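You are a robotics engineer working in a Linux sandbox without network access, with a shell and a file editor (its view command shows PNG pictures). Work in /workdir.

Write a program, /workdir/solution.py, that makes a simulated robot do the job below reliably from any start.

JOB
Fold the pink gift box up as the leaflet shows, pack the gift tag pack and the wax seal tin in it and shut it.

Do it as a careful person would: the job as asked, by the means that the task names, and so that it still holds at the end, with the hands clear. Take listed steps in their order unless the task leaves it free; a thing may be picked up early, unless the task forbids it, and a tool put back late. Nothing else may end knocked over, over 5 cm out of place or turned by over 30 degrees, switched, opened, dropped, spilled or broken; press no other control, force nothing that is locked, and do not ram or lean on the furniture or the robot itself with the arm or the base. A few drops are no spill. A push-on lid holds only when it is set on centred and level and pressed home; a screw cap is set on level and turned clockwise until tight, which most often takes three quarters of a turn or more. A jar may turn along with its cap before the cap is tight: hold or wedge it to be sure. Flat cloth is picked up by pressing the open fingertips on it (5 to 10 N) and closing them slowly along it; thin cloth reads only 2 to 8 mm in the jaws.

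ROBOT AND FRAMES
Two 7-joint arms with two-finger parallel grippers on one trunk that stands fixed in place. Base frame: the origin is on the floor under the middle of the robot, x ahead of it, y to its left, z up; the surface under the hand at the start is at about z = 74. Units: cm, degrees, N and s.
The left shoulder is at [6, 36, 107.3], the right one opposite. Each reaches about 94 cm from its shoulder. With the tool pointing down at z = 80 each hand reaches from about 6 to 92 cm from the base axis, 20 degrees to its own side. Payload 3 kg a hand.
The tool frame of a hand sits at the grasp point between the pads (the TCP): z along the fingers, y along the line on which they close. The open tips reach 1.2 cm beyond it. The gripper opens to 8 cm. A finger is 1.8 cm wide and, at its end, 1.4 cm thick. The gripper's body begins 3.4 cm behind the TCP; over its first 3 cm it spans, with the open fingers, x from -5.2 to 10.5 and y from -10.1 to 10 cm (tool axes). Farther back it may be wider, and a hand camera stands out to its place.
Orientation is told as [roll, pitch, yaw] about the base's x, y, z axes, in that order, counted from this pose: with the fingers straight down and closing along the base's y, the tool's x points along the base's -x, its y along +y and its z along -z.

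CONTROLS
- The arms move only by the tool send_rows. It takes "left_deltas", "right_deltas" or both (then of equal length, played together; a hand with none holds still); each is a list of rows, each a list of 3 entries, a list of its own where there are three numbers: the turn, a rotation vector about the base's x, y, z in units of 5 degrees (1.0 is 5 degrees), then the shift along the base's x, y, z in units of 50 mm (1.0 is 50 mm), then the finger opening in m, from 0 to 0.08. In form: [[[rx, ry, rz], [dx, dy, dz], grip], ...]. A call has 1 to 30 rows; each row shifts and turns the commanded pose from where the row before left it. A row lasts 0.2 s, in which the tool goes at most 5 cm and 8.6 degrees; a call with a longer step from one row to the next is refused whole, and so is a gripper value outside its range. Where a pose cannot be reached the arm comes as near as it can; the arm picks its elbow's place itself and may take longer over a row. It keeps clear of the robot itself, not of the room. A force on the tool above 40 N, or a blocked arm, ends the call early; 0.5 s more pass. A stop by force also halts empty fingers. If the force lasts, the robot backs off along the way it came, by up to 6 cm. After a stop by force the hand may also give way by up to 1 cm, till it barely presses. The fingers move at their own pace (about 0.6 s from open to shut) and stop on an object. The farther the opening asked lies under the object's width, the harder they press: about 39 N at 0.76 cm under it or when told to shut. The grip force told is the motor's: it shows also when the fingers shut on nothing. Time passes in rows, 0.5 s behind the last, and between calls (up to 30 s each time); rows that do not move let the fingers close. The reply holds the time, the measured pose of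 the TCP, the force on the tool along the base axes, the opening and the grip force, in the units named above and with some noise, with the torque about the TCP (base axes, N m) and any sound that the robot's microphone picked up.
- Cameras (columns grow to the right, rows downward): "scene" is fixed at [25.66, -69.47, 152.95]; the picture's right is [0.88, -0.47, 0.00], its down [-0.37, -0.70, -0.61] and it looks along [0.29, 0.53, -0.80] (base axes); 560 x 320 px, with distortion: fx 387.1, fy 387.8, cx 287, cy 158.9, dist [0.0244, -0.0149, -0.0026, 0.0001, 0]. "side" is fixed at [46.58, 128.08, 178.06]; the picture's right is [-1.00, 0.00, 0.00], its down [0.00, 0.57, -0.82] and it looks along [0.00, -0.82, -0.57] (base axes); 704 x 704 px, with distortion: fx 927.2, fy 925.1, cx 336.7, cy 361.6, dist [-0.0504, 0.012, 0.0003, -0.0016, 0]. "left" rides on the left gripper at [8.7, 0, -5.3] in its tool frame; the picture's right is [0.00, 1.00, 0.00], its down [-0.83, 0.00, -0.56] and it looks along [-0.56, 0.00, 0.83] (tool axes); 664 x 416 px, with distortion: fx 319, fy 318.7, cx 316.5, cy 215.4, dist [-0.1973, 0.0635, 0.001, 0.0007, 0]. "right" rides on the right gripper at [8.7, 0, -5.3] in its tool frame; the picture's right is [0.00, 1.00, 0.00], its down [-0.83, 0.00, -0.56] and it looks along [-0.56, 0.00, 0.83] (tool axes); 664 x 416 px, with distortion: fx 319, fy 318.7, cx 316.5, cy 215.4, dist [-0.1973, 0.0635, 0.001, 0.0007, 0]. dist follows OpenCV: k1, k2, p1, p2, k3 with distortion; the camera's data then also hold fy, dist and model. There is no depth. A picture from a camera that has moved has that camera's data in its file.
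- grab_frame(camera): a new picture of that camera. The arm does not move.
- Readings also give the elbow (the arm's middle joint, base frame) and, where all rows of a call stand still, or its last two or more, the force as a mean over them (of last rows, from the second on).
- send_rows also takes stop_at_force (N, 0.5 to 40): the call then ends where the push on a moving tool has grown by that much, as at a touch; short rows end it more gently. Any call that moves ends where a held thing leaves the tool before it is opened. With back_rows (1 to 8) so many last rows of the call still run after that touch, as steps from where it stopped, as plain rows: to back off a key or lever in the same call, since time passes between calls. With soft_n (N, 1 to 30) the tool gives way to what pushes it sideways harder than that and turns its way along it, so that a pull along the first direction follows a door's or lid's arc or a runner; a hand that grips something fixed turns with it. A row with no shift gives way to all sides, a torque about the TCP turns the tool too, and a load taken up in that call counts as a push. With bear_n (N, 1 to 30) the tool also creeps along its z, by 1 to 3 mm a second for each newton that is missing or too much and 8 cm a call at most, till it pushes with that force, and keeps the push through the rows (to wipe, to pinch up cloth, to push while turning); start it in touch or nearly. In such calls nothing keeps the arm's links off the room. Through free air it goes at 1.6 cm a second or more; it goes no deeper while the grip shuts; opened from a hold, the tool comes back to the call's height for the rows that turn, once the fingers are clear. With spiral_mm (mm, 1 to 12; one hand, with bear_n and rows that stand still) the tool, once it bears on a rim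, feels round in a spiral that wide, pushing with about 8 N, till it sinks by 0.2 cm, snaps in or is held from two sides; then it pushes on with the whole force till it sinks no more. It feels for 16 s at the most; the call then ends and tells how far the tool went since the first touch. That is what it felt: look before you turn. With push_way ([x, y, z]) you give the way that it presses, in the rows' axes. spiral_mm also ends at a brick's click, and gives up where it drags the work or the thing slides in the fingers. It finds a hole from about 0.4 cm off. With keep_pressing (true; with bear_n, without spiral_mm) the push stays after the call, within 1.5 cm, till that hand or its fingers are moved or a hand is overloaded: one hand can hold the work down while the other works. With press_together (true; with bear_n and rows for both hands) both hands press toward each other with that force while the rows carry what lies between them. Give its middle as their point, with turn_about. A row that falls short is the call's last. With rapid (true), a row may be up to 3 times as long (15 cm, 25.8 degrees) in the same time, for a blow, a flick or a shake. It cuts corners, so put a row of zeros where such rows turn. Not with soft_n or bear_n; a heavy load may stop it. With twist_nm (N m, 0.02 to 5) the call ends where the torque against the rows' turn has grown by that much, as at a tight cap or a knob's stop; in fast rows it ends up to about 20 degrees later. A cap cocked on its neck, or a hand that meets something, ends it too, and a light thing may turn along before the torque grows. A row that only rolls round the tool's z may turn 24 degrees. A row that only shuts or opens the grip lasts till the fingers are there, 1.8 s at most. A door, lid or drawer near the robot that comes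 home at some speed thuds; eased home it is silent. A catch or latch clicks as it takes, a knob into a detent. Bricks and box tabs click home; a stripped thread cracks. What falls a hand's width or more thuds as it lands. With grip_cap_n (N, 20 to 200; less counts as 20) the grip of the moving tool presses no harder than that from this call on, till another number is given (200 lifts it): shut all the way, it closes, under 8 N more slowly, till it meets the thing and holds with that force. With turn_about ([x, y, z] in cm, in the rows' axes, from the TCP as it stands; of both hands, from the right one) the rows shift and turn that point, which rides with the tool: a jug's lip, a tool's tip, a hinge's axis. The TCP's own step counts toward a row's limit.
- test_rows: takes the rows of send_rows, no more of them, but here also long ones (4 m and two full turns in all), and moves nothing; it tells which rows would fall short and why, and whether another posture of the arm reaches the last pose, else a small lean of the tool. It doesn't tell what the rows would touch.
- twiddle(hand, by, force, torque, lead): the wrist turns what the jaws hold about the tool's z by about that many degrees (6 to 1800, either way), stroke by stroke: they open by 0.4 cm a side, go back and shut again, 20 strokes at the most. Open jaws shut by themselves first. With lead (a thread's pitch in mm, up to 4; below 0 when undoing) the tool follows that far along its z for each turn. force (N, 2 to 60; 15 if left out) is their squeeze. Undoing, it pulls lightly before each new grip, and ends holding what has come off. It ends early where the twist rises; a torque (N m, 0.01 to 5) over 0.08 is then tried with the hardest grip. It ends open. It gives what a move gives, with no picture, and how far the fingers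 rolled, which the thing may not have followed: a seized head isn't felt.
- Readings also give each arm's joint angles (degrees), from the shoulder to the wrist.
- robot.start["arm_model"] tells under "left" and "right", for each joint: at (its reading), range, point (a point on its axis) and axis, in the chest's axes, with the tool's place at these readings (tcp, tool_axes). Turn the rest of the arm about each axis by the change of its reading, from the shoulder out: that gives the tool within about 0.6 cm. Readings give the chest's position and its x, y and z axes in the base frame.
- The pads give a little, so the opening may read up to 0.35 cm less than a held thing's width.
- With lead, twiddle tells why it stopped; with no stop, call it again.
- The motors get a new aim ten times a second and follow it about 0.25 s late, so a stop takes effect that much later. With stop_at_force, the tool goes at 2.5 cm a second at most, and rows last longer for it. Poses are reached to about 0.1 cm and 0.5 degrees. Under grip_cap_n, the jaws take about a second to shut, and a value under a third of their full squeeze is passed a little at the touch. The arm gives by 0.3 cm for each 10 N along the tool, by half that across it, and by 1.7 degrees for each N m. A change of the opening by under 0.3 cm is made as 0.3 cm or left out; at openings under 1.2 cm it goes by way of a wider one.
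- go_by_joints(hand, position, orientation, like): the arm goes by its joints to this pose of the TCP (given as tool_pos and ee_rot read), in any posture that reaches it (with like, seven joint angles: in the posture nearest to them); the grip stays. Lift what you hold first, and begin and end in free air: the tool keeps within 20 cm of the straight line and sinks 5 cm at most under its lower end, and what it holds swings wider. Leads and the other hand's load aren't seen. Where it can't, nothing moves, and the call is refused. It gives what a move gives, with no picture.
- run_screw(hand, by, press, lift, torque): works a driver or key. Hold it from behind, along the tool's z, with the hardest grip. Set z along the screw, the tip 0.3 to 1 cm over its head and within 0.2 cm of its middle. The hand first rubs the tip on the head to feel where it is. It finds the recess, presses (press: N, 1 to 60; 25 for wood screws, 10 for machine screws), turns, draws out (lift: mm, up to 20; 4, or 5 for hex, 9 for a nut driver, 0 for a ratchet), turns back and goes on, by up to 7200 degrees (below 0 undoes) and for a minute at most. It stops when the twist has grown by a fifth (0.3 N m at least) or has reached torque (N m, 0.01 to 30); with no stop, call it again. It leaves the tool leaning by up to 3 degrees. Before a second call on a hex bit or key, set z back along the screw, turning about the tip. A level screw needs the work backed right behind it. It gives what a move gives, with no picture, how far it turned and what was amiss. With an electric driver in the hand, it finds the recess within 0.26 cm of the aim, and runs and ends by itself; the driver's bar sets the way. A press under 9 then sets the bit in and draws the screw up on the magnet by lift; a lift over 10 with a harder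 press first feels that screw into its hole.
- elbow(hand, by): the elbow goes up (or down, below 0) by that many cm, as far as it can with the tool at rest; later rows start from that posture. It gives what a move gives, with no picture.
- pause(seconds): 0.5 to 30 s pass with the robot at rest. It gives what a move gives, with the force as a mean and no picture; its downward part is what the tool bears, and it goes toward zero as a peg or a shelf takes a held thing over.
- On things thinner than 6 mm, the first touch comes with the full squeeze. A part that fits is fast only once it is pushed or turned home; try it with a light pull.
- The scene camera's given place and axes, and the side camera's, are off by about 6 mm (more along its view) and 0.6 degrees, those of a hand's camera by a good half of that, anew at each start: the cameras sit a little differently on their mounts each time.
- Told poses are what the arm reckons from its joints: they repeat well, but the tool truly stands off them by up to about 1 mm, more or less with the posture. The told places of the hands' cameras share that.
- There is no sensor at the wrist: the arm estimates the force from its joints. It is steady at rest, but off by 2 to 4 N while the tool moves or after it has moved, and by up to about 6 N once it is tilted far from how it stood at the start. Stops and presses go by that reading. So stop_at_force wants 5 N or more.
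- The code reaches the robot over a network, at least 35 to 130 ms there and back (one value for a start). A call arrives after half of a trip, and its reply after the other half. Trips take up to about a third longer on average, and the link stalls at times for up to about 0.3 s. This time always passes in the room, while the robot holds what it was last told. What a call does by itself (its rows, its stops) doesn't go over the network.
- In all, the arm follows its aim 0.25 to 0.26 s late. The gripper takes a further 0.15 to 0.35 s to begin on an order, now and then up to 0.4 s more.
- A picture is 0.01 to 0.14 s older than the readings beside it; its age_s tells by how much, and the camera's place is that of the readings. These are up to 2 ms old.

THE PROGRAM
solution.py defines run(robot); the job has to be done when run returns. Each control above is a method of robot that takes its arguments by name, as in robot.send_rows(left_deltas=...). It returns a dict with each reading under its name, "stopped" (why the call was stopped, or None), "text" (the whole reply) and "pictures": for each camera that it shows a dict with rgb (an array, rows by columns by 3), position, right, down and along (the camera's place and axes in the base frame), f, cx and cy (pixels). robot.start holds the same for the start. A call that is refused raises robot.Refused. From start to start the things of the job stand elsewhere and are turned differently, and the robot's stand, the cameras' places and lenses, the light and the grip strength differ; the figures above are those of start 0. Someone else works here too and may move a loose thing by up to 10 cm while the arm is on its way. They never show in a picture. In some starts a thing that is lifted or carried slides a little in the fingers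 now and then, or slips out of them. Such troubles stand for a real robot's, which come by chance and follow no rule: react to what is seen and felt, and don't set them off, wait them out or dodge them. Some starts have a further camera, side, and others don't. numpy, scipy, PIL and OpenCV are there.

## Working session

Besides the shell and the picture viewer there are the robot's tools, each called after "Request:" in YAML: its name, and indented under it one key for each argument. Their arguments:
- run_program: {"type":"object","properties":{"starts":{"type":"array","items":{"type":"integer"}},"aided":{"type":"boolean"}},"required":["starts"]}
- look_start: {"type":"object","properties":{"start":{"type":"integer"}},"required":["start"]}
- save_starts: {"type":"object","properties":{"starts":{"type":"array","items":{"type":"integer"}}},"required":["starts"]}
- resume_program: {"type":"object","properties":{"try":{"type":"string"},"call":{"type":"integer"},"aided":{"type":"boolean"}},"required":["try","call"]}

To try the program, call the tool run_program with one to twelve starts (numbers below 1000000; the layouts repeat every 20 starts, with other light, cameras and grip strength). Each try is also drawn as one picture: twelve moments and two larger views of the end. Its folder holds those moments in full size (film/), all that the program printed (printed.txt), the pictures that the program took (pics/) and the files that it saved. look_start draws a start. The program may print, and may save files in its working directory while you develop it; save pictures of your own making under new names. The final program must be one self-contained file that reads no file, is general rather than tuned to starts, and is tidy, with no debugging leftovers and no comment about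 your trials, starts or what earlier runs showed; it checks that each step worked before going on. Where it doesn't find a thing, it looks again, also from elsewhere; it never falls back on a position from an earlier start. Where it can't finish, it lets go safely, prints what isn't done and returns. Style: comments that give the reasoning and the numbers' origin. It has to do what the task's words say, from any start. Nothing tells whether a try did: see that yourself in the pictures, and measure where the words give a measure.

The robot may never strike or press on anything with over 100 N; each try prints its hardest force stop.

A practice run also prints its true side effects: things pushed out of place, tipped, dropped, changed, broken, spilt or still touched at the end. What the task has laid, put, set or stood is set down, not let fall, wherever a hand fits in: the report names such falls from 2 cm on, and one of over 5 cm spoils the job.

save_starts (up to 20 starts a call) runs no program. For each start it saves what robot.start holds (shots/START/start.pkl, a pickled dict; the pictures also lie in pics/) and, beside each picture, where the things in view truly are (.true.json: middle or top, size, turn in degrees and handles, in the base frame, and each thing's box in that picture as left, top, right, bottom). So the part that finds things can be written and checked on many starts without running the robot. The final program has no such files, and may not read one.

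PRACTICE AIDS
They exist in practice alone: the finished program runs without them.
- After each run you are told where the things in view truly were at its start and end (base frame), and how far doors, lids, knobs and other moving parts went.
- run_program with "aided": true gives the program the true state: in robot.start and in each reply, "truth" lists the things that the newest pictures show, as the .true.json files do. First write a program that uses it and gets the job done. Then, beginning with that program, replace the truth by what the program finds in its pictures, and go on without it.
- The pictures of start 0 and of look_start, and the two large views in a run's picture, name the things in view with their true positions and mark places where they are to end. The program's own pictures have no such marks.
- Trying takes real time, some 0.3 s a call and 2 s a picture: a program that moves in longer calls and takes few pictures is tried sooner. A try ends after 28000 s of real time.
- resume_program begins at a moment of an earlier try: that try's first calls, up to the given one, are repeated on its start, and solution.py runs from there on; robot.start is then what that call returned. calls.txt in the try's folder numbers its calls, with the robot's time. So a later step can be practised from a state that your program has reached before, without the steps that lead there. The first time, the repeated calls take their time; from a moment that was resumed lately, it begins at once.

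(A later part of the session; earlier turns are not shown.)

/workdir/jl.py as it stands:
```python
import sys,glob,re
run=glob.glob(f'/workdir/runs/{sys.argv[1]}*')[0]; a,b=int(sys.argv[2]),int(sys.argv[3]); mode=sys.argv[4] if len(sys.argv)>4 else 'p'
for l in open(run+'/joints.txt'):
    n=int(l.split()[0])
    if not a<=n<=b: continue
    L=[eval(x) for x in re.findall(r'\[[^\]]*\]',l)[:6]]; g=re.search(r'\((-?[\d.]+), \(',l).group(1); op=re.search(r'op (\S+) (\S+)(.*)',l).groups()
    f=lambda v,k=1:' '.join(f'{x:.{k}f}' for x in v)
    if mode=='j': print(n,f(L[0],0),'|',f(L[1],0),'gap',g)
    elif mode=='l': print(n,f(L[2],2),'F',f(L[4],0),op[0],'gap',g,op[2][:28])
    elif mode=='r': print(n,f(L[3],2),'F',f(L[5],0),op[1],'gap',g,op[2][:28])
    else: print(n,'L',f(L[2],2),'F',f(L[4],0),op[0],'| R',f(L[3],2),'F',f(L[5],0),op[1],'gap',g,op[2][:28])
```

Request:
run_program:
  starts: [6,17]
  aided: true

```text
start 6: the program ran to its end; ended at 726 s after 407 calls; force stops 2, the hardest at 49 N; side effects: none; picture: runs/063_start6/film.png
truly, at the start (base frame, cm): pink gift box middle [51.6, -13.3, 74.1], turned 155.0 degrees; gift tag pack middle [41.9, 16.3, 74.8], turned -102.0 degrees; pink gift box inside top [51.5, -13.4, 74.3], turned 155.0 degrees; wax seal tin middle [59.3, 20.2, 74.8], turned -105.0 degrees; pink gift box left side middle [60.9, -17.6, 74.1], turned to 0.0 degrees (shut 90.0, open 0.0); pink gift box left back ear middle [56.8, -26.4, 74.1], turned to 0.0 degrees (shut 90.0, open 0.0); pink gift box back wall middle [47.5, -22.2, 74.1], turned to -0.0 degrees (shut 90.0, open 0.0); pink gift box left front ear middle [65.1, -8.5, 74.1], turned to -0.0 degrees (shut 90.0, open 0.0); pink gift box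 front wall middle [55.7, -4.3, 74.1], turned to -0.0 degrees (shut 90.0, open 0.0); pink gift box wall top middle [56.7, -2.1, 74.1], turned to -0.0 degrees (shut 90.0, open 0.0); pink gift box right side middle [42.2, -8.9, 74.1], turned to 0.0 degrees (shut 90.0, open 0.0); pink gift box inner wall middle [57.8, 0.1, 74.1], turned to 0.0 degrees (shut 90.0, open 0.0); pink gift box right back ear middle [38.1, -17.8, 74.1], turned to 0.0 degrees (shut 90.0, open 0.0); pink gift box right front ear middle [46.4, 0.2, 74.1], turned to -0.0 degrees (shut 90.0, open 0.0); pink gift box left lid wing middle [51.9, -34.8, 74.1], turned to 0.0 degrees (shut 90.0, open 0.0); pink gift box lid middle [43.6, -30.6, 74.1], turned to 0.0 degrees (shut 90.0, open 0.0)
truly, at the end (base frame, cm): pink gift box middle [47.3, 18.8, 74.1], turned -180.0 degrees; gift tag pack middle [47.4, 15.6, 75.1], turned -90.0 degrees; pink gift box inside top [47.3, 18.7, 74.3], turned -180.0 degrees; wax seal tin middle [47.5, 22.4, 75.1], turned -151.0 degrees; pink gift box lid flap middle [47.4, 12.9, 92.9], turned to -4.8 degrees (shut 90.0, open 0.0); pink gift box wall top middle [47.3, 26.2, 78.5], turned to 77.2 degrees (shut 90.0, open 0.0); pink gift box inner wall middle [47.3, 25.8, 76.5], turned to 101.6 degrees (shut 90.0, open 0.0); pink gift box front wall middle [47.3, 26.5, 76.3], turned to 89.5 degrees (shut 90.0, open 0.0); pink gift box right front ear middle [41.8, 26.1, 76.3], turned to 89.6 degrees (shut 90.0, open 0.0); pink gift box left front ear middle [52.7, 26.2, 76.3], turned to 89.5 degrees (shut 90.0, open 0.0); pink gift box lid middle [47.4, 10.5, 84.4], turned to 55.0 degrees (shut 90.0, open 0.0); pink gift box right lid wing middle [39.6, 12.1, 84.2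], turned to 87.4 degrees (shut 90.0, open 0.0); pink gift box left lid wing middle [55.1, 12.2, 84.2], turned to 87.7 degrees (shut 90.0, open 0.0); pink gift box right side middle [39.2, 18.8, 76.3], turned to 89.6 degrees (shut 90.0, open 0.0); pink gift box left side middle [55.5, 18.9, 76.3], turned to 89.3 degrees (shut 90.0, open 0.0); pink gift box right back ear middle [41.6, 11.6, 76.3], turned to 91.8 degrees (shut 90.0, open 0.0)
truly, parts that move: pink gift box left side turns from 90 (shut) to 0 (open) degrees: 0 at the start, 0 to 150.1 on the way, 89.3 at the end; pink gift box left back ear turns from 90 (shut) to 0 (open) degrees: 0 at the start, -41.4 to 158 on the way, 100.5 at the end; pink gift box back wall turns from 90 (shut) to 0 (open) degrees: -0 at the start, -0.7 to 90.6 on the way, 67.6 at the end; pink gift box left front ear turns from 90 (shut) to 0 (open) degrees: -0 at the start, -41.4 to 155.7 on the way, 89.5 at the end; pink gift box front wall turns from 90 (shut) to 0 (open) degrees: -0 at the start, -0 to 91.6 on the way, 89.5 at the end; pink gift box wall top turns from 90 (shut) to 0 (open) degrees: -0 at the start, -0 to 80.6 on the way, 77.2 at the end; pink gift box right side turns from 90 (shut) to 0 (open) degrees: 0 at the start, 0 to 151.6 on the way, 89.6 at the end; pink gift box inner wall turns from 90 (shut) to 0 (open) degrees: 0 at the start, 0 to 125.3 on the way, 101.6 at the end
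8 s0.85 err -0.0 0.1
   27 pack 41.9 40.9 0 s0.85 err -0.1 0.1
   30 tin 59.3 20.3 0 s0.91 err -0.0 0.1
   39 tin 53.9 39.2 0 s0.91 err -0.0 0.1
[45|73]S 51.7 -13.1 -25.0 q1.00 err 0.00 0.24 -0.2 
== 1 first_side
[64|108]S 51.8 -13.1 -25.3 q0.98 err -0.01 0.20 0.2 s-=84/84 fe-=-2/-20 be-=-19/-20
== 2 turn_to_work
[77|132]S 46.0 3.1 0.2 q0.94 err 0.09 0.25 0.2 
== 3 second_side
[93|166] 45.9 2.9 -0.6 q0.92 err 0.05 0.22 -0.0 s+=83/84 fe+=-18/-17 be+=-16/0
== 4 front_ears
[120|212] 45.7 3.0 -0.1 q0.96 err 0.03 0.16 0.0 fe+=101/89 fe-=91/90
== 5 front_wall
[137|244] 45.8 2.9 -0.2 q0.96 err -0.01 0.07 -0.2 FW=47/47 WT=3/4 IW=3/1
== 6 inner_wall
[147|264] 45.7 2.6 -0.4 q0.95 err -0.01 -0.06 0.0 FW=16/19 WT=8/5 IW=56/57
== 7 lock_front
[174|306] 45.1 4.1 -4.6 q0.99 err 0.04 0.05 0.0 FW=51/52 WT=41/35 IW=63/72
[201|346] 44.8 5.1 -9.3 q0.99 err 0.05 0.07 -0.1 FW=52/52 WT=43/36 IW=59/72
   225 heard: click, click
[230|385] 44.7 5.1 -8.9 q0.97 err 0.02 0.10 -0.1 FW=89/89 WT=79/79 IW=100/100
== 8 back_ears
[249|421] 44.8 5.1 -8.9 q1.00 err 0.04 0.10 -0.2 be+=70/89 be-=75/92
== 9 move_along
[258|435] 47.0 18.9 0.4 q1.00 err 0.02 0.10 -0.2 
== 10 lid_flaps
[299|518] 47.0 18.9 0.6 q0.97 err -0.03 0.10 0.0 w+=91/92 w-=92/92 FL=73/68
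== 11 back_wall
   306 right handcan: row 12 (row 12: the arm is stretched; short by 0.6 cm and 1.0 degrees)
[313|549] 47.1 18.4 1.0 q0.99 err 0.01 0.08 -0.1 BW=38/0 LID=-2/2
== 12 pack_both
   316 pack 41.7 40.9 0 s0.84 err -0.3 0.1
packing the gift tag pack: a finger met something on its way down to the gift tag pack
[322|563] 47.1 18.4 1.1 q0.99 err 0.03 0.08 -0.0 
   322 pack 37.5 33.1 0 s0.77 err -0.1 0.1
   325 pack 37.4 33.1 0 s0.85 err -0.2 0.1
[334|588] 47.1 18.4 1.0 q1.00 err -0.01 0.06 -0.1 
   334 pack 47.1 15.1 0 s0.85 err -0.2 -0.1
   337 tin 53.9 39.2 0 s0.91 err -0.0 0.1
[347|606] 47.1 18.4 1.1 q0.99 err 0.02 0.06 -0.1 
   347 tin 47.1 21.2 0 s0.92 err -0.1 -0.2
== 13 shut
shutting the lid: stopped in row 1 (left hand): the force on the tool passed its limit at 40 N (the readings are from after the stop)
[358|627] 47.1 21.3 0.4 q1.00 err 0.02 0.06 -0.3 BW=39/36 LID=42/31
[377|665] 47.2 19.7 0.4 q0.98 err 0.06 0.06 -0.3 BW=2/36 LID=92/50
[397|705] 47.3 18.3 0.5 q0.96 err 0.07 0.05 -0.3 BW=7/36 LID=91/53
shutting the lid: stopped in row 3 (right hand): the force on the tool passed its limit at 49 N (the readings are from after the stop)
[407|726] 47.3 18.9 0.1 q0.94 err 0.02 0.11 -0.7 BW=27/36 LID=87/55
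GAVE UP shutting the lid

start 17: the program ran to its end; ended at 558 s after 325 calls; force stops 5, the hardest at 45 N; side effects: none; picture: runs/063_start17/film.png
truly, at the start (base frame, cm): pink gift box middle [41.5, -11.6, 74.1], turned -149.0 degrees; gift tag pack middle [36.5, 17.2, 74.8], turned -69.0 degrees; pink gift box inside top [41.5, -11.8, 74.3], turned -149.0 degrees; wax seal tin middle [45.7, 16.7, 74.8], turned -92.0 degrees; pink gift box back wall middle [46.6, -20.0, 74.1], turned to -0.0 degrees (shut 90.0, open 0.0); pink gift box lid middle [51.4, -28.0, 74.1], turned to 0.0 degrees (shut 90.0, open 0.0); pink gift box left lid wing middle [59.5, -23.4, 74.1], turned to 0.0 degrees (shut 90.0, open 0.0); pink gift box left back ear middle [55.3, -14.6, 74.1], turned to 0.0 degrees (shut 90.0, open 0.0); pink gift box right lid wing middle [43.5, -33.0, 74.1], turned to 0.0 degrees (shut 90.0, open 0.0); pink gift box right back ear middle [37.7, -25.3, 74.1], turned to 0.0 degrees (shut 90.0, open 0.0); pink gift box lid flap middle [56.0, -35.5, 74.1], turned to 0.0 degrees (shut 90.0, open 0.0); pink gift box left side middle [50.3, -6.3, 74.1], turned to 0.0 degrees (shut 90.0, open 0.0); pink gift box right side middle [32.6, -17.0, 74.1], turned to 0.0 degrees (shut 90.0, open 0.0); roller handle middle [64.0, -41.1, 76.5], turned -90.0 degrees; pink gift box front wall middle [36.4, -3.2, 74.1], turned to -0.0 degrees (shut 90.0, open 0.0); pink gift box left front ear middle [45.0, 2.3, 74.1], turned to -0.0 degrees (shut 90.0, open 0.0)
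truly, at the end (base frame, cm): pink gift box middle [41.4, 7.2, 74.2], turned -178.0 degrees; gift tag pack middle [42.1, 40.9, 74.8], turned -89.0 degrees; pink gift box inside top [41.5, 7.1, 74.3], turned -178.0 degrees; wax seal tin middle [53.9, 38.7, 74.8], turned -92.0 degrees; pink gift box inner wall middle [41.2, 15.6, 79.0], turned to 72.1 degrees (shut 90.0, open 0.0); pink gift box wall top middle [41.2, 17.6, 77.9], turned to 33.5 degrees (shut 90.0, open 0.0); pink gift box front wall middle [41.2, 16.2, 75.9], turned to 52.2 degrees (shut 90.0, open 0.0); pink gift box left front ear middle [46.9, 14.8, 76.6], turned to 88.6 degrees (shut 90.0, open 0.0); pink gift box right front ear middle [35.7, 14.5, 76.5], turned to 88.6 degrees (shut 90.0, open 0.0); pink gift box lid flap middle [42.2, -20.7, 74.2], turned to 0.1 degrees (shut 90.0, open 0.0); pink gift box left side middle [49.8, 7.5, 76.3], turned to 83.8 degrees (shut 90.0, open 0.0); pink gift box right side middle [33.2, 7.0, 76.3], turned to 86.7 degrees (shut 90.0, open 0.0); pink gift box lid middle [42.0, -11.9, 74.2], turned to -0.0 degrees (shut 90.0, open 0.0); pink gift box right lid wing middle [32.7, -12.4, 74.2], turned to 0.0 degrees (shut 90.0, open 0.0); pink gift box left lid wing middle [51.3, -11.9, 74.2], turned to 0.0 degrees (shut 90.0, open 0.0); pink gift box left back ear middle [50.5, -2.2, 76.2], turned to -10.7 degrees (shut 90.0, open 0.0)
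truly, parts that move: pink gift box back wall turns from 90 (shut) to 0 (open) degrees: -0 at the start, -0.7 to 0.5 on the way, 0 at the end; pink gift box lid turns from 90 (shut) to 0 (open) degrees: 0 at the start, -0.4 to 0.1 on the way, -0 at the end; pink gift box left lid wing turns from 90 (shut) to 0 (open) degrees: 0 at the start, 0 to 0 on the way, 0 at the end; pink gift box left back ear turns from 90 (shut) to 0 (open) degrees: 0 at the start, -36.9 to 0.2 on the way, -10.7 at the end; pink gift box right lid wing turns from 90 (shut) to 0 (open) degrees: 0 at the start, 0 to 0 on the way, 0 at the end; pink gift box right back ear turns from 90 (shut) to 0 (open) degrees: 0 at the start, -60.1 to 0.2 on the way, -26.1 at the end; pink gift box lid flap turns from 90 (shut) to 0 (open) degrees: 0 at the start, 0 to 0.1 on the way, 0.1 at the end; pink gift box left side turns from 90 (shut) to 0 (open) degrees: 0 at the start, 0 to 148.9 on the way, 83.8 at the end
== 0 get_ready
[14|24]C 41.4 -11.6 31.3 q1.00 err -0.08 0.04 -0.2 
   mounts [ 0.13 -0.35 -0.19 -0.16 -0.1  -0.1 ] [-0.25 -0.06 -0.04 -0.02  0.09  0.02]
   14 pack 36.3 17.0 20 s0.84 err -0.2 -0.2
   14 tin 45.8 16.6 0 s0.87 err 0.1 -0.1
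   17 pack 36.3 17.0 20 s0.84 err -0.2 -0.2
   26 pack 41.9 40.9 0 s0.85 err -0.2 -0.0
   29 tin 45.6 16.6 0 s0.91 err -0.1 -0.1
   38 tin 53.9 38.6 0 s0.91 err -0.0 -0.1
[43|76]S 41.4 -11.6 31.3 q1.00 err -0.09 0.03 -0.2 
== 1 first_side
[62|116]S 42.5 -11.3 30.4 q1.00 err -0.05 -0.06 -0.2 s-=-0/0 fe-=-1/-0 be-=0/0
[82|157]S 42.6 -11.3 30.9 q0.97 err 0.02 0.03 0.0 s-=86/86 fe-=-28/-0 be-=-28/-28
== 2 turn_to_work
[94|181]S 42.2 3.0 0.0 q0.94 err 0.01 0.01 0.0 
== 3 second_side
[111|215] 42.1 2.9 -0.6 q1.00 err 0.02 0.01 -0.1 s+=82/84 fe+=-15/-15 be+=-13/0
== 4 front_ears
[138|262] 42.1 2.9 -0.6 q1.00 err -0.02 -0.04 -0.0 fe+=90/90 fe-=106/89
== 5 front_wall
[155|294] 42.1 2.8 -0.7 q0.99 err -0.02 -0.09 -0.1 FW=47/47 WT=5/7 IW=4/1
== 6 inner_wall
[165|317] 42.0 2.5 -0.7 q0.99 err 0.01 -0.08 -0.1 FW=16/19 WT=14/8 IW=52/54
== 7 lock_front
locking the inner wall: stopped in row 1 (left hand): the force on the tool passed its limit at 42 N (the readings are from after the stop)
[190|357] 42.0 3.4 1.6 q0.95 err 0.02 -0.07 -0.1 FW=52/52 WT=43/32 IW=58/71
[215|395] 42.2 4.1 0.8 q1.00 err 0.03 -0.15 0.3 FW=51/52 WT=42/32 IW=58/72
locking the inner wall: stopped in row 1 (left hand): the force on the tool passed its limit at 44 N (the readings are from after the stop)
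[243|437] 42.1 4.6 2.8 q0.97 err 0.01 -0.13 -0.1 FW=52/52 WT=43/33 IW=59/72
[268|474] 41.5 5.5 -2.0 q1.00 err 0.04 -0.17 -0.2 FW=51/52 WT=41/33 IW=58/72
locking the inner wall: stopped in row 1 (left hand): the force on the tool passed its limit at 44 N (the readings are from after the stop)
[297|516] 41.6 6.4 -0.1 q0.95 err 0.05 -0.15 -0.1 FW=51/52 WT=44/34 IW=59/72
locking the inner wall: stopped in row 1 (left hand): the force on the tool passed its limit at 45 N (the readings are from after the stop)
[325|558] 41.5 7.1 1.6 q0.95 err 0.07 -0.10 -0.1 FW=51/52 WT=41/34 IW=60/72
GAVE UP locking the inner wall
```

```bash
cd /workdir; python jl.py 063_start6 316 322 l; echo; python jl.py 063_start6 347 358; echo; python jl.py 063_start6 148 173 | cut -c1-110; echo; python jl.py 063_start17 166 189| cut -c1-110
```

```text
317 41.83 40.88 77.66 F -1 2 1 8.01 gap 42.3  
318 41.79 40.88 76.86 F 1 0 3 8.01 gap 42.4  stopped in row 1 (left hand
319 41.83 40.86 87.26 F 1 1 -0 8.01 gap 40.9  
320 41.82 40.88 87.26 F 0 1 0 8.01 gap 40.9  
321 46.98 27.34 93.31 F -1 2 -1 8.01 gap 32.0  

348 L 46.90 27.34 93.33 F -1 1 1 7.99 | R 47.68 -9.35 82.02 F -1 -2 0 0.0 gap 30.4  
349 L 46.90 26.69 83.18 F -0 1 3 3.78 | R 47.62 -9.32 82.01 F -0 -1 1 0.0 gap 32.6  
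350 L 46.96 26.64 79.73 F 0 2 3 0.0 | R 47.63 -9.35 82.01 F -1 -2 0 0.0 gap 32.6  
351 L 46.94 26.64 79.45 F -3 3 17 0.0 | R 47.60 -9.35 82.02 F -1 -2 0 0.0 gap 32.7  
352 L 47.06 26.89 79.40 F -1 7 17 0.0 | R 47.17 15.03 87.34 F 0 -4 0 0.0 gap 8.9  
353 L 47.06 26.89 79.40 F -1 6 18 0.0 | R 47.06 18.82 83.74 F -0 -2 1 0.0 gap 5.5  
354 L 47.07 26.88 79.50 F -1 1 3 0.0 | R 47.10 18.75 83.72 F -0 -2 1 0.0 gap 5.5  stopped in row 1 (left hand
355 L 47.06 26.95 87.13 F -1 2 0 0.0 | R 47.09 18.77 83.89 F -1 -3 4 0.0 gap 5.4  
356 L 47.06 26.90 87.18 F -1 2 1 0.0 | R 47.01 18.75 87.11 F 0 -2 1 0.0 gap 4.7  
357 L 46.88 27.38 93.26 F 0 1 -0 8.01 | R 47.66 -16.64 91.10 F 0 0 0 0.0 gap 32.1  

148 L 47.17 23.02 84.26 F 0 -0 1 4.16 | R 42.10 -3.58 83.24 F 0 -1 1 3.56 gap 11.6  
149 L 47.15 23.01 84.27 F 0 0 1 4.16 | R 42.15 -2.53 81.71 F 1 -2 0 3.56 gap 10.7  
150 L 47.14 22.99 84.28 F 2 -0 1 4.16 | R 42.12 -2.54 75.60 F 2 -1 5 3.54 gap 12.1  
151 L 47.12 22.98 84.30 F 2 -0 1 4.16 | R 42.12 -2.53 75.55 F -1 -6 28 3.54 gap 12.1  
152 L 46.93 9.83 79.70 F -0 2 4 4.16 | R 42.13 -2.50 75.56 F -1 -5 28 3.54 gap 1.9  
153 L 47.01 9.49 79.11 F 2 2 6 3.87 | R 42.13 -2.49 75.56 F -0 -5 27 3.54 gap 1.5  
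154 L 46.99 9.39 78.37 F 1 1 5 3.87 | R 42.13 -2.49 75.56 F -0 -5 27 3.54 gap 1.1  
155 L 46.93 9.29 77.61 F -1 -2 4 3.12 | R 42.15 -2.48 75.56 F -0 -4 27 3.54 gap 0.5  
156 L 46.98 9.60 77.40 F -2 4 3 2.29 | R 42.16 -2.46 75.56 F 0 -4 27 3.54 gap 0.4  stopped in row 2 (left hand
157 L 46.98 9.64 77.36 F 0 3 10 2.22 | R 42.16 -2.45 75.56 F -0 -4 27 3.54 gap 0.5  
158 L 46.99 9.90 77.28 F -0 1 7 1.63 | R 42.16 -2.45 75.56 F 0 -3 27 3.54 gap 0.5  
159 L 46.98 10.11 77.20 F 1 -1 5 0.99 | R 42.16 -2.44 75.56 F 0 -3 27 3.54 gap 0.4  
160 L 46.98 10.13 77.13 F -2 2 18 0.92 | R 42.16 -2.44 75.56 F 0 -3 27 3.54 gap 0.4  
161 L 46.97 10.03 77.19 F 0 -3 2 1.65 | R 42.16 -2.43 75.56 F 0 -3 27 3.54 gap 0.3  
162 L 46.33 9.83 76.45 F 3 -1 1 1.65 | R 42.14 -2.40 75.55 F 0 -4 27 3.54 gap 0.0  
163 L 46.30 10.13 76.42 F 1 6 2 0.99 | R 42.14 -2.39 75.55 F 0 -3 27 3.54 gap 0.3  
164 L 46.30 10.15 76.42 F 1 8 3 0.95 | R 42.14 -2.40 75.55 F 0 -3 27 3.54 gap 0.2  
165 L 46.36 10.17 76.12 F -0 7 11 0.97 | R 42.14 -2.40 75.55 F 0 -3 27 3.54 gap 0.3  
166 L 46.40 10.16 75.95 F -3 9 19 0.95 | R 42.14 -2.40 75.55 F 1 -3 26 3.54 gap 0.3  
167 L 46.41 10.15 75.94 F -5 10 23 0.95 | R 42.14 -2.40 75.55 F 1 -3 26 3.54 gap 0.3  
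168 L 46.43 10.14 75.90 F -6 12 29 0.97 | R 42.14 -2.40 75.55 F 1 -3 26 3.54 gap 0.2  
169 L 46.43 10.11 75.85 F -6 13 31 0.99 | R 42.14 -2.41 75.55 F 1 -3 26 3.54 gap 0.2  
170 L 46.45 10.10 75.81 F -8 13 34 1.03 | R 42.14 -2.41 75.55 F 1 -3 26 3.54 gap 0.2  
171 L 46.45 10.16 75.96 F 2 0 4 3.06 | R 42.14 -2.41 75.55 F 0 -3 27 3.54 gap 0.3  
172 L 45.76 11.55 93.27 F -0 -0 2 7.96 | R 45.41 -32.23 90.33 F 1 -1 2 3.56 gap 31.8  
173 L 45.77 11.54 93.27 F 0 -0 2 7.96 | R 45.45 -32.39 91.23 F 1 -1 -0 3.56 gap 31.9  

166 L 43.55 22.82 84.24 F -0 -2 0 4.17 | R 38.40 -3.59 83.28 F 0 -0 1 3.55 gap 11.5  
167 L 43.55 22.79 84.24 F -0 -2 0 4.17 | R 38.46 -2.58 81.74 F 1 -0 1 3.55 gap 10.5  
168 L 43.55 22.79 84.25 F -0 -2 -2 4.17 | R 38.42 -2.55 75.62 F 0 -2 7 3.55 gap 12.0  
169 L 43.53 22.79 84.26 F -0 -2 -2 4.17 | R 38.42 -2.54 75.58 F -1 -6 26 3.55 gap 11.9  
170 L 43.33 9.66 79.71 F -2 -0 2 4.17 | R 38.43 -2.51 75.58 F -1 -6 26 3.55 gap 1.8  
171 L 43.41 9.31 79.14 F -1 -1 2 3.86 | R 38.43 -2.51 75.58 F -1 -5 26 3.55 gap 1.5  
172 L 43.36 9.23 78.40 F -1 -2 1 3.88 | R 38.43 -2.50 75.58 F -1 -5 26 3.55 gap 1.1  
173 L 43.42 9.14 77.59 F -2 -2 2 3.09 | R 38.43 -2.50 75.58 F -0 -4 26 3.55 gap 0.6  
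174 L 43.44 9.46 77.30 F -2 -0 6 2.23 | R 38.45 -2.46 75.60 F 0 -4 28 3.55 gap 0.6  
175 L 43.42 9.74 77.25 F 0 -1 1 1.62 | R 38.44 -2.46 75.60 F 0 -4 28 3.55 gap 0.6  
176 L 43.42 9.95 77.16 F 1 -3 4 1.0 | R 38.44 -2.46 75.60 F 0 -3 27 3.55 gap 0.4  
177 L 43.43 9.97 77.11 F -3 1 17 0.92 | R 38.44 -2.45 75.60 F 1 -3 27 3.55 gap 0.4  
178 L 43.39 9.83 77.18 F 0 -4 1 1.62 | R 38.44 -2.44 75.60 F 0 -3 27 3.55 gap 0.3  
179 L 42.79 9.67 76.43 F -2 -2 2 1.63 | R 38.44 -2.44 75.60 F 0 -2 28 3.55 gap -0.0  
180 L 42.78 9.93 76.43 F -2 5 2 1.0 | R 38.44 -2.44 75.60 F 0 -3 27 3.55 gap 0.2  
181 L 42.79 9.98 76.42 F -2 6 0 0.88 | R 38.44 -2.45 75.60 F 0 -3 28 3.55 gap 0.2  
182 L 42.79 9.98 76.42 F -1 -1 0 0.87 | R 38.44 -2.45 75.60 F 0 -2 27 3.55 gap 0.3  stopped in row 1 (left han
183 L 42.80 9.98 76.41 F -4 7 19 0.87 | R 38.44 -2.45 75.60 F 1 -3 27 3.55 gap 0.2  
184 L 42.80 9.97 76.41 F -6 10 32 0.87 | R 38.44 -2.45 75.60 F 1 -3 27 3.55 gap 0.2  
185 L 42.88 9.91 76.42 F -2 -2 2 0.87 | R 38.57 -2.53 75.64 F 2 -1 3 3.55 gap 0.2  stopped in row 1 (left hand
186 L 42.87 9.88 76.44 F -2 -4 0 3.49 | R 38.55 -2.50 75.64 F 1 0 3 3.55 gap 0.1  
187 L 42.84 10.03 87.11 F -1 -3 -0 3.47 | R 38.55 -2.51 75.63 F 1 -1 4 3.55 gap 1.9  
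188 L 42.84 10.01 87.12 F -1 -2 -0 3.47 | R 38.46 -2.50 87.15 F 1 -0 0 3.55 gap 0.3  
189 L 42.09 11.60 93.30 F -2 -0 -0 8.01 | R 41.60 -32.44 91.17 F 1 1 1 3.55 gap 32.1  
```

```bash
cd /workdir && python jl.py 063_start6 189 198 l | cut -c1-50; echo; python jl.py 063_start6 216 226 l| cut -c1-50; echo; python jl.py 063_start17 204 212 l| cut -c1-50; echo;  python jl.py 063_start17 231 239 l| cut -c1-50; echo; python jl.py 063_start17 257 265 l| cut -c1-50; grep -n "click" runs/0[0-4]*/printed.txt | cut -c1-220 | head -20; ls runs | head -70 | tr '\n' ' '
```

```text
189 46.90 11.49 77.09 F 2 -3 -0 0.99 gap 0.4  
190 46.90 11.49 77.07 F -3 0 13 0.92 gap 0.3  
191 46.88 11.40 77.11 F -2 -1 1 1.65 gap 0.3  
192 46.24 11.34 76.46 F 2 -2 1 1.65 gap -0.1  
193 46.25 11.56 76.46 F 2 3 1 0.88 gap 0.2  
194 46.25 11.56 76.46 F 1 3 1 0.88 gap 0.2  
195 46.25 11.56 76.46 F 2 0 0 0.88 gap 0.1  stoppe
196 46.26 11.56 76.45 F -5 8 23 0.88 gap 0.1  
197 46.26 11.56 76.45 F -8 10 34 0.88 gap 0.1  
198 46.25 11.51 76.49 F 0 -1 2 2.99 gap 0.1  

216 47.10 12.16 77.04 F 1 -1 0 1.65 gap 0.2  
217 46.47 12.25 76.41 F 1 3 4 1.63 gap -0.1  
218 46.52 12.29 76.40 F 3 1 2 0.88 gap 0.0  
219 46.52 12.29 76.40 F 3 2 2 0.88 gap -0.0  
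220 46.53 12.29 76.39 F -4 7 20 0.88 gap -0.0  
221 46.60 12.26 75.93 F 0 8 17 0.97 gap -0.1  
222 46.62 12.26 75.90 F -1 7 20 0.97 gap -0.2  
223 46.65 12.25 75.83 F -2 8 23 0.97 gap -0.2  
224 46.66 12.24 75.78 F -3 8 26 0.99 gap -0.1  
225 46.67 12.24 75.71 F -5 10 29 1.01 gap -0.2  
226 46.63 12.25 75.76 F 0 1 1 2.95 gap -0.1  

204 42.95 11.06 77.00 F -4 -6 14 0.9 gap 0.3  
205 42.92 10.96 77.03 F -1 -5 1 1.62 gap 0.3  
206 42.34 10.97 76.41 F -2 -2 0 1.62 gap 0.1  
207 42.32 11.03 76.38 F -2 1 2 0.94 gap 0.2  
208 42.32 11.05 76.37 F -2 3 1 0.87 gap 0.3  
209 42.32 11.05 76.37 F -1 -1 -0 0.87 gap 0.2  sto
210 42.33 11.04 76.36 F -9 11 23 0.87 gap 0.1  
211 42.34 11.03 76.35 F -12 13 35 0.87 gap 0.2  
212 42.32 10.99 76.40 F -3 -3 0 2.99 gap 0.2  

231 42.69 11.35 76.46 F 0 -2 1 1.6 gap -0.0  
232 42.68 11.62 76.41 F -2 3 1 0.95 gap 0.3  
233 42.68 11.64 76.41 F -1 4 -0 0.9 gap 0.3  
234 42.67 11.65 76.40 F -0 -1 -2 0.87 gap 0.3  sto
235 42.68 11.65 76.39 F -8 10 20 0.87 gap 0.2  
236 42.69 11.64 76.39 F -12 12 32 0.87 gap 0.2  
237 42.78 11.60 76.39 F -1 -1 2 0.87 gap 0.3  stop
238 42.77 11.57 76.41 F -2 -3 0 3.49 gap 0.1  
239 42.78 11.62 87.20 F -2 0 1 3.47 gap 1.9  

257 42.89 12.10 77.05 F -3 -4 0 1.62 gap 0.3  
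258 42.28 11.89 76.41 F -1 -2 1 1.62 gap -0.1  
259 42.29 12.13 76.40 F -3 4 1 0.95 gap 0.1  
260 42.30 12.16 76.40 F -2 5 -0 0.88 gap 0.2  
261 42.29 12.16 76.40 F -1 -0 -1 0.87 gap 0.2  sto
262 42.30 12.16 76.39 F -7 8 20 0.87 gap 0.2  
263 42.30 12.16 76.38 F -11 10 34 0.87 gap 0.1  
264 42.29 12.11 76.43 F -3 -3 -1 2.99 gap 0.2  
265 41.69 13.61 93.24 F -0 -1 -0 8.01 gap 32.3  
runs/040_start4/printed.txt:9:   SOUND 13 ['heard: click, click']
002_start4 003_start4 004_start4 005_start4 006_start4 007_start4 008_start4 009_start4 010_start4 011_start4 012_start4 013_start4 014_start4 015_start4 016_start4 017_start4 018_start4 019_start4 020_start4 021_start4 022_start4 023_start4 024_start4 025_start4 026_start4 027_start4 028_start4 029_start4 030_start4 031_start4 032_start4 033_start4 034_start4 035_start4 036_start4 037_start4 038_start4 039_start4 040_start4 041_start4 042_start4 043_start4 044_start4 045_start4 046_start4 047_start4 048_start4 049_start4 050_start4 051_start4 052_start4 053_start4 054_start0 055_start0 056_start0 057_start0 058_start0 059_start0 060_start0 061_start0 062_start0 063_start17 063_start6 
```

```bash
cd /workdir && ls && wc -l src/*.py && cat mk.sh && cat src/a_rig.py src/b_model.py
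```

```text
e.py
fake.py
fk.sh
jl.py
kin.py
lib0.py
lib1.py
lib2.py
mk.sh
mont.py
old
pics
rs.py
rs.sh
runs
shots
solution.py
src
start0
tmp
vis.py
vt.py
  180 src/a_rig.py
   68 src/b_model.py
  246 src/c_vision.py
  292 src/d_fold.py
  398 src/f_main.py
   67 src/z_dbg.py
 1251 total
cat src/[a-f]_*.py kin.py src/z_dbg.py "$@" > solution.py
"""Folds the pink gift box from its flat blank, packs the tag pack and the wax seal tin, and shuts it.

Units are cm, degrees and N. The box's own frame has its origin under the middle of the box floor, u across the box,
v towards its front wall and h up from the table. The blank is brought to lie with its front towards the robot's
left, so the left hand works the front and the right hand the back. One hand always holds the card while the other
folds it. Card springs back by about two fifths of a bend, so each crease is bent well past its final angle.
After each step a hand camera looks at the box, and a jointed model is fitted to its outline. That gives both the
box's place for the next step and the angles that tell whether the last one worked.
"""
import re
from collections import namedtuple

import cv2
import numpy as np
from scipy import ndimage, optimize
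from scipy.spatial.transform import Rotation


def vec(*values):
    return np.array(values, float)


def sin(degrees):
    return np.sin(np.radians(degrees))


def cos(degrees):
    return np.cos(np.radians(degrees))


def turn(axis, degrees):
    return Rotation.from_euler(axis, degrees, degrees=True).as_matrix()


def spin(axis, degrees):
    return Rotation.from_rotvec(degrees * np.asarray(axis, float), degrees=True).as_matrix()


def wrap(degrees, period=360):
    return (degrees + period / 2) % period - period / 2


# ----------------------------------------------------------------------------------------------------- the robot

HANDS = FRONT, BACK = "left", "right"
TABLE = 74.0
UP = vec(0, 0, 1)
DOWN = np.diag([-1.0, 1.0, -1.0])    # tool axes with the fingers down, closing along y (or v)
TO_FRONT = turn("z", -90) @ DOWN     # closing along u, the hand's camera towards the box's front
TO_BACK = turn("z", 90) @ DOWN       # closing along u, the camera towards its back
TIP, FINGER, HALF_PAD = 1.25, 1.35, 0.9   # a fingertip's reach beyond the TCP, its thickness and half its width

Pose = namedtuple("Pose", "pos rot grip", defaults=(None, None, None))   # None: as it is


class Hitch(Exception):
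    """A move was stopped or did not feel right. The step is looked at and tried again."""


class GiveUp(Exception):
    """A step could not be done."""


class Rig:
    """Turns absolute poses into the robot's relative rows, and so keeps track of what each hand was last told."""

    def __init__(self, robot):
        self.robot, self.reply, self.clicks = robot, robot.start, 0
        self.told = {hand: self.measured(hand) for hand in HANDS}

    def measured(self, hand):
        rot = Rotation.from_euler("xyz", self.reply[hand + "_ee_rot"], degrees=True).as_matrix() @ DOWN
        return Pose(vec(*self.reply[hand + "_tool_pos"]), rot, np.clip(self.reply[hand + "_opening"], 0, 8))

    def force(self, hand):
        return vec(*self.reply[hand + "_contact_force"])

    def resync(self, hand):
        self.told[hand] = self.measured(hand)._replace(grip=self.told[hand].grip)

    def play(self, paths, step=4.8, carrying=False, **options):
        """Runs each hand through its poses, the hands in step. Returns False if a touch ended it, as was asked."""
        rows, poses = {hand: [] for hand in paths}, {hand: [] for hand in paths}
        for k in range(max(map(len, paths.values()))):
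            legs = {}
            for hand, path in paths.items():
                old = self.told[hand]
                new = Pose(*(o if n is None else n for o, n in zip(old, path[min(k, len(path) - 1)])))
                legs[hand] = old, Rotation.from_matrix(new.rot @ old.rot.T).as_rotvec(degrees=True), new.pos - old.pos
                self.told[hand] = new
            # A row may turn 8.6 degrees and shift 5 cm; its units are 5 degrees, 5 cm and metres.
            n = int(np.ceil(max(max(np.linalg.norm(r) / 8.4, np.linalg.norm(d) / step, 1) for _, r, d in legs.values())))
            for hand, (old, r, d) in legs.items():
                grip = float(self.told[hand].grip)
                rows[hand] += [[(r / n / 5).tolist(), (d / n / 5).tolist(), grip / 100]] * n
                poses[hand] += [Pose(old.pos + d * i / n, spin(r, i / n) @ old.rot, grip) for i in range(1, n + 1)]
        for first in range(0, max(map(len, rows.values())), 30):
            self.reply = self.robot.send_rows(**{h + "_deltas": r[first:first + 30] for h, r in rows.items()}, **options)
            self.clicks += self.reply["text"].count("click")
            why = self.reply["stopped"]
            if not why:
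                continue
            for hand in paths:
                self.resync(hand)
            if "left the tool" in why and not carrying:
                # The jaws' hold on springy card comes and goes, which the robot takes for a lost thing.
                row = re.search(r"row (\d+)", why)
                rest = first + (int(row.group(1)) - 1 if row else 0)
                return self.play({hand: poses[hand][rest:] for hand in paths}, **options)
            if "stop_at_force" in options:
                return False
            raise Hitch(why.split(";")[0])
        return True

    def move(self, hand, *path, **options):
        return self.play({hand: path}, **options)

    def shift(self, hand, by, **options):
        return self.move(hand, Pose(self.told[hand].pos + by), **options)

    def grip(self, hand, opening, **options):
        self.move(hand, Pose(grip=opening), **options)

    def travel(self, paths):
        """A move that ends in free air. Pressing leaves the robot's own aim about 1 cm under the hand, and a stop
        leaves it unknown; in free air the hand is at its aim, so here the difference shows and is taken out."""
        self.play(paths)
        aims = {hand: [self.told[hand]] for hand in paths
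                if np.linalg.norm(self.measured(hand).pos - self.told[hand].pos) > 0.2}
        for hand in aims:
            self.resync(hand)
        if aims:
            self.play(aims)

    def rise(self, heights):
        """Takes hands straight up until the fingertips are at least so high over the table."""
        self.travel({hand: [Pose(vec(*self.told[hand].pos[:2], max(self.told[hand].pos[2], TABLE + TIP + height)))]
                     for hand, height in heights.items()})

    def elbows_out(self, hands, like):
        """The arms choose their elbows' places and over time draw them in, where the forearms are in each other's
        way. An elbow that is swung out shows in the second joint; `like` is such a posture for the pose at hand."""
        for hand in hands:
            if self.reply[hand + "_joint angles"][1] < like[1] - 12:
                pose = self.told[hand]
                angles = Rotation.from_matrix(pose.rot @ DOWN).as_euler("xyz", degrees=True)
                try:
                    self.reply = self.robot.go_by_joints(hand=hand, position=pose.pos.tolist(),
                                                         orientation=angles.tolist(), like=like)
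                except self.robot.Refused:
                    continue
                self.resync(hand)

    def wait(self, seconds):
        self.reply = self.robot.pause(seconds=seconds)

    def picture(self, camera):
        return self.robot.grab_frame(camera=camera)["pictures"][camera]


class Frame:
    """A frame on the table. A mirrored one has v reversed, for the same work with the hands' parts swapped."""

    def __init__(self, x=0.0, y=0.0, yaw=0.0, mirrored=False):
        self.x, self.y, self.yaw, self.origin = x, y, yaw, vec(x, y, TABLE)
        self.flip = np.diag([1.0, -1.0 if mirrored else 1.0, 1.0])
        self.axes = turn("z", yaw) @ self.flip
        self.front, self.back = (BACK, FRONT) if mirrored else (FRONT, BACK)

    def world(self, point):
        return self.origin + np.asarray(point, float) @ self.axes.T

    def local(self, point):
        return (point - self.origin) @ self.axes

    def pose(self, point, rot, grip=None, at=(0, 0, TIP)):
        """The pose that puts the tool's point `at` (between the fingertips if not given) on a point of this frame."""
        return Pose(self.world(vec(*point) - rot @ at), self.axes @ rot @ self.flip, grip)


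# ----------------------------------------------------------------------------------------------------- the blank

# Measured on the flat blank. Creases are taken as hinges in the middle of the card.
CARD = 0.3
HALF_U, HALF_V, EAR_V = 8.15, 7.65, 7.33       # the creases round the floor, and those of the ears
WALL, WALL_TOP, BACK_WALL, LID = 4.35, 0.6, 4.3, 14.3
WING_U, WING, FLAP_V, FLAP = 7.75, 3.55, -26.25, 3.6
RIM = 4.62                                     # the finished front wall's height
FLAP_REST = 69                                 # where the flap stays after a bend of 125 degrees

Panel = namedtuple("Panel", "parent hinge out outline")


def across(u0, v0, u1, v1):
    return [(-u0, v0), (u0, v0), (u1, v1), (-u1, v1)]


def blank_panels():
    """Each panel with its parent, a point of its crease, the way it points while flat and its (convex) outline."""
    panels = {
        "floor": Panel(None, (0, 0), (0, 1), across(HALF_U, -HALF_V, HALF_U, HALF_V)),
        "front wall": Panel("floor", (0, HALF_V), (0, 1), across(8.35, HALF_V, 8.35, 12.0)),
        "wall top": Panel("front wall", (0, 12.0), (0, 1), across(7.95, 12.0, 7.95, 12.6)),
        "inner wall": Panel("wall top", (0, 12.6), (0, 1), across(7.95, 12.6, 7.65, 16.7)),
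        "back wall": Panel("floor", (0, -HALF_V), (0, -1), across(8.3, -HALF_V, 8.3, -11.95)),
        "lid": Panel("back wall", (0, -11.95), (0, -1), across(WING_U, -11.95, WING_U, FLAP_V)),
        "flap": Panel("lid", (0, FLAP_V), (0, -1), across(7.25, FLAP_V, 6.1, FLAP_V - FLAP)),
    }
    for s in (1, -1):
        for name, parent, hinge, out, outline in (
                ("side", "floor", (HALF_U, 0), (1, 0), [(HALF_U, -EAR_V), (12.5, -EAR_V), (12.5, EAR_V), (HALF_U, EAR_V)]),
                ("front ear", ("side", s), (0, EAR_V), (0, 1),
                 [(8.5, EAR_V), (12.35, EAR_V), (12.35, 10.8), (11.4, 12.8), (8.5, 12.8)]),
                ("back ear", ("side", s), (0, -EAR_V), (0, -1),
                 [(8.5, -EAR_V), (12.35, -EAR_V), (12.35, -10.4), (11.4, -12.45), (8.5, -12.45)]),
                ("tab", "inner wall", (0, 16.7), (0, 1), [(2.65, 16.7), (6.35, 16.7), (6.2, 17.05), (2.8, 17.05)]),
                ("wing", "lid", (WING_U, 0), (1, 0),
                 [(WING_U, -12.7), (8.8, -13.1), (10.0, -14.4), (11.3, -16.6), (11.3, -24.4), (WING_U, -25.7)])):
            panels[name, s] = Panel(parent, vec(*hinge) * (s, 1), vec(*out) * (s, 1), np.multiply(outline, (s, 1)))
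    return panels


PANELS = blank_panels()


def slabs(angles):
    """The panels' corners in the box's frame, each as [underside, top side], with the creases at these angles."""
    placed, corners = {None: (np.eye(3), np.zeros(3))}, []
    for name, panel in PANELS.items():
        rot, shift = placed[panel.parent]
        if angles[name]:
            hinge, own = vec(*panel.hinge, CARD / 2), spin((panel.out[1], -panel.out[0], 0), angles[name])
            rot, shift = rot @ own, shift + rot @ (hinge - own @ hinge)
        placed[name] = rot, shift
        corners.append(np.array([[(u, v, h) for u, v in panel.outline] for h in (0, CARD)]) @ rot.T + shift)
    return corners


# Points along each panel's edges, 4 mm apart, as weights of its corners.
EDGE_WEIGHTS = [np.vstack([np.linspace(np.eye(len(outline))[k - 1], np.eye(len(outline))[k], endpoint=False,
                                       num=int(np.linalg.norm(vec(*outline[k]) - outline[k - 1]) / 0.4) + 1)
                           for k in range(len(outline))]) for *_, outline in PANELS.values()]


def edge_points(corners, faces):
    return np.vstack([weights @ slab[face] for weights, slab, face in zip(EDGE_WEIGHTS, corners, faces)])
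```

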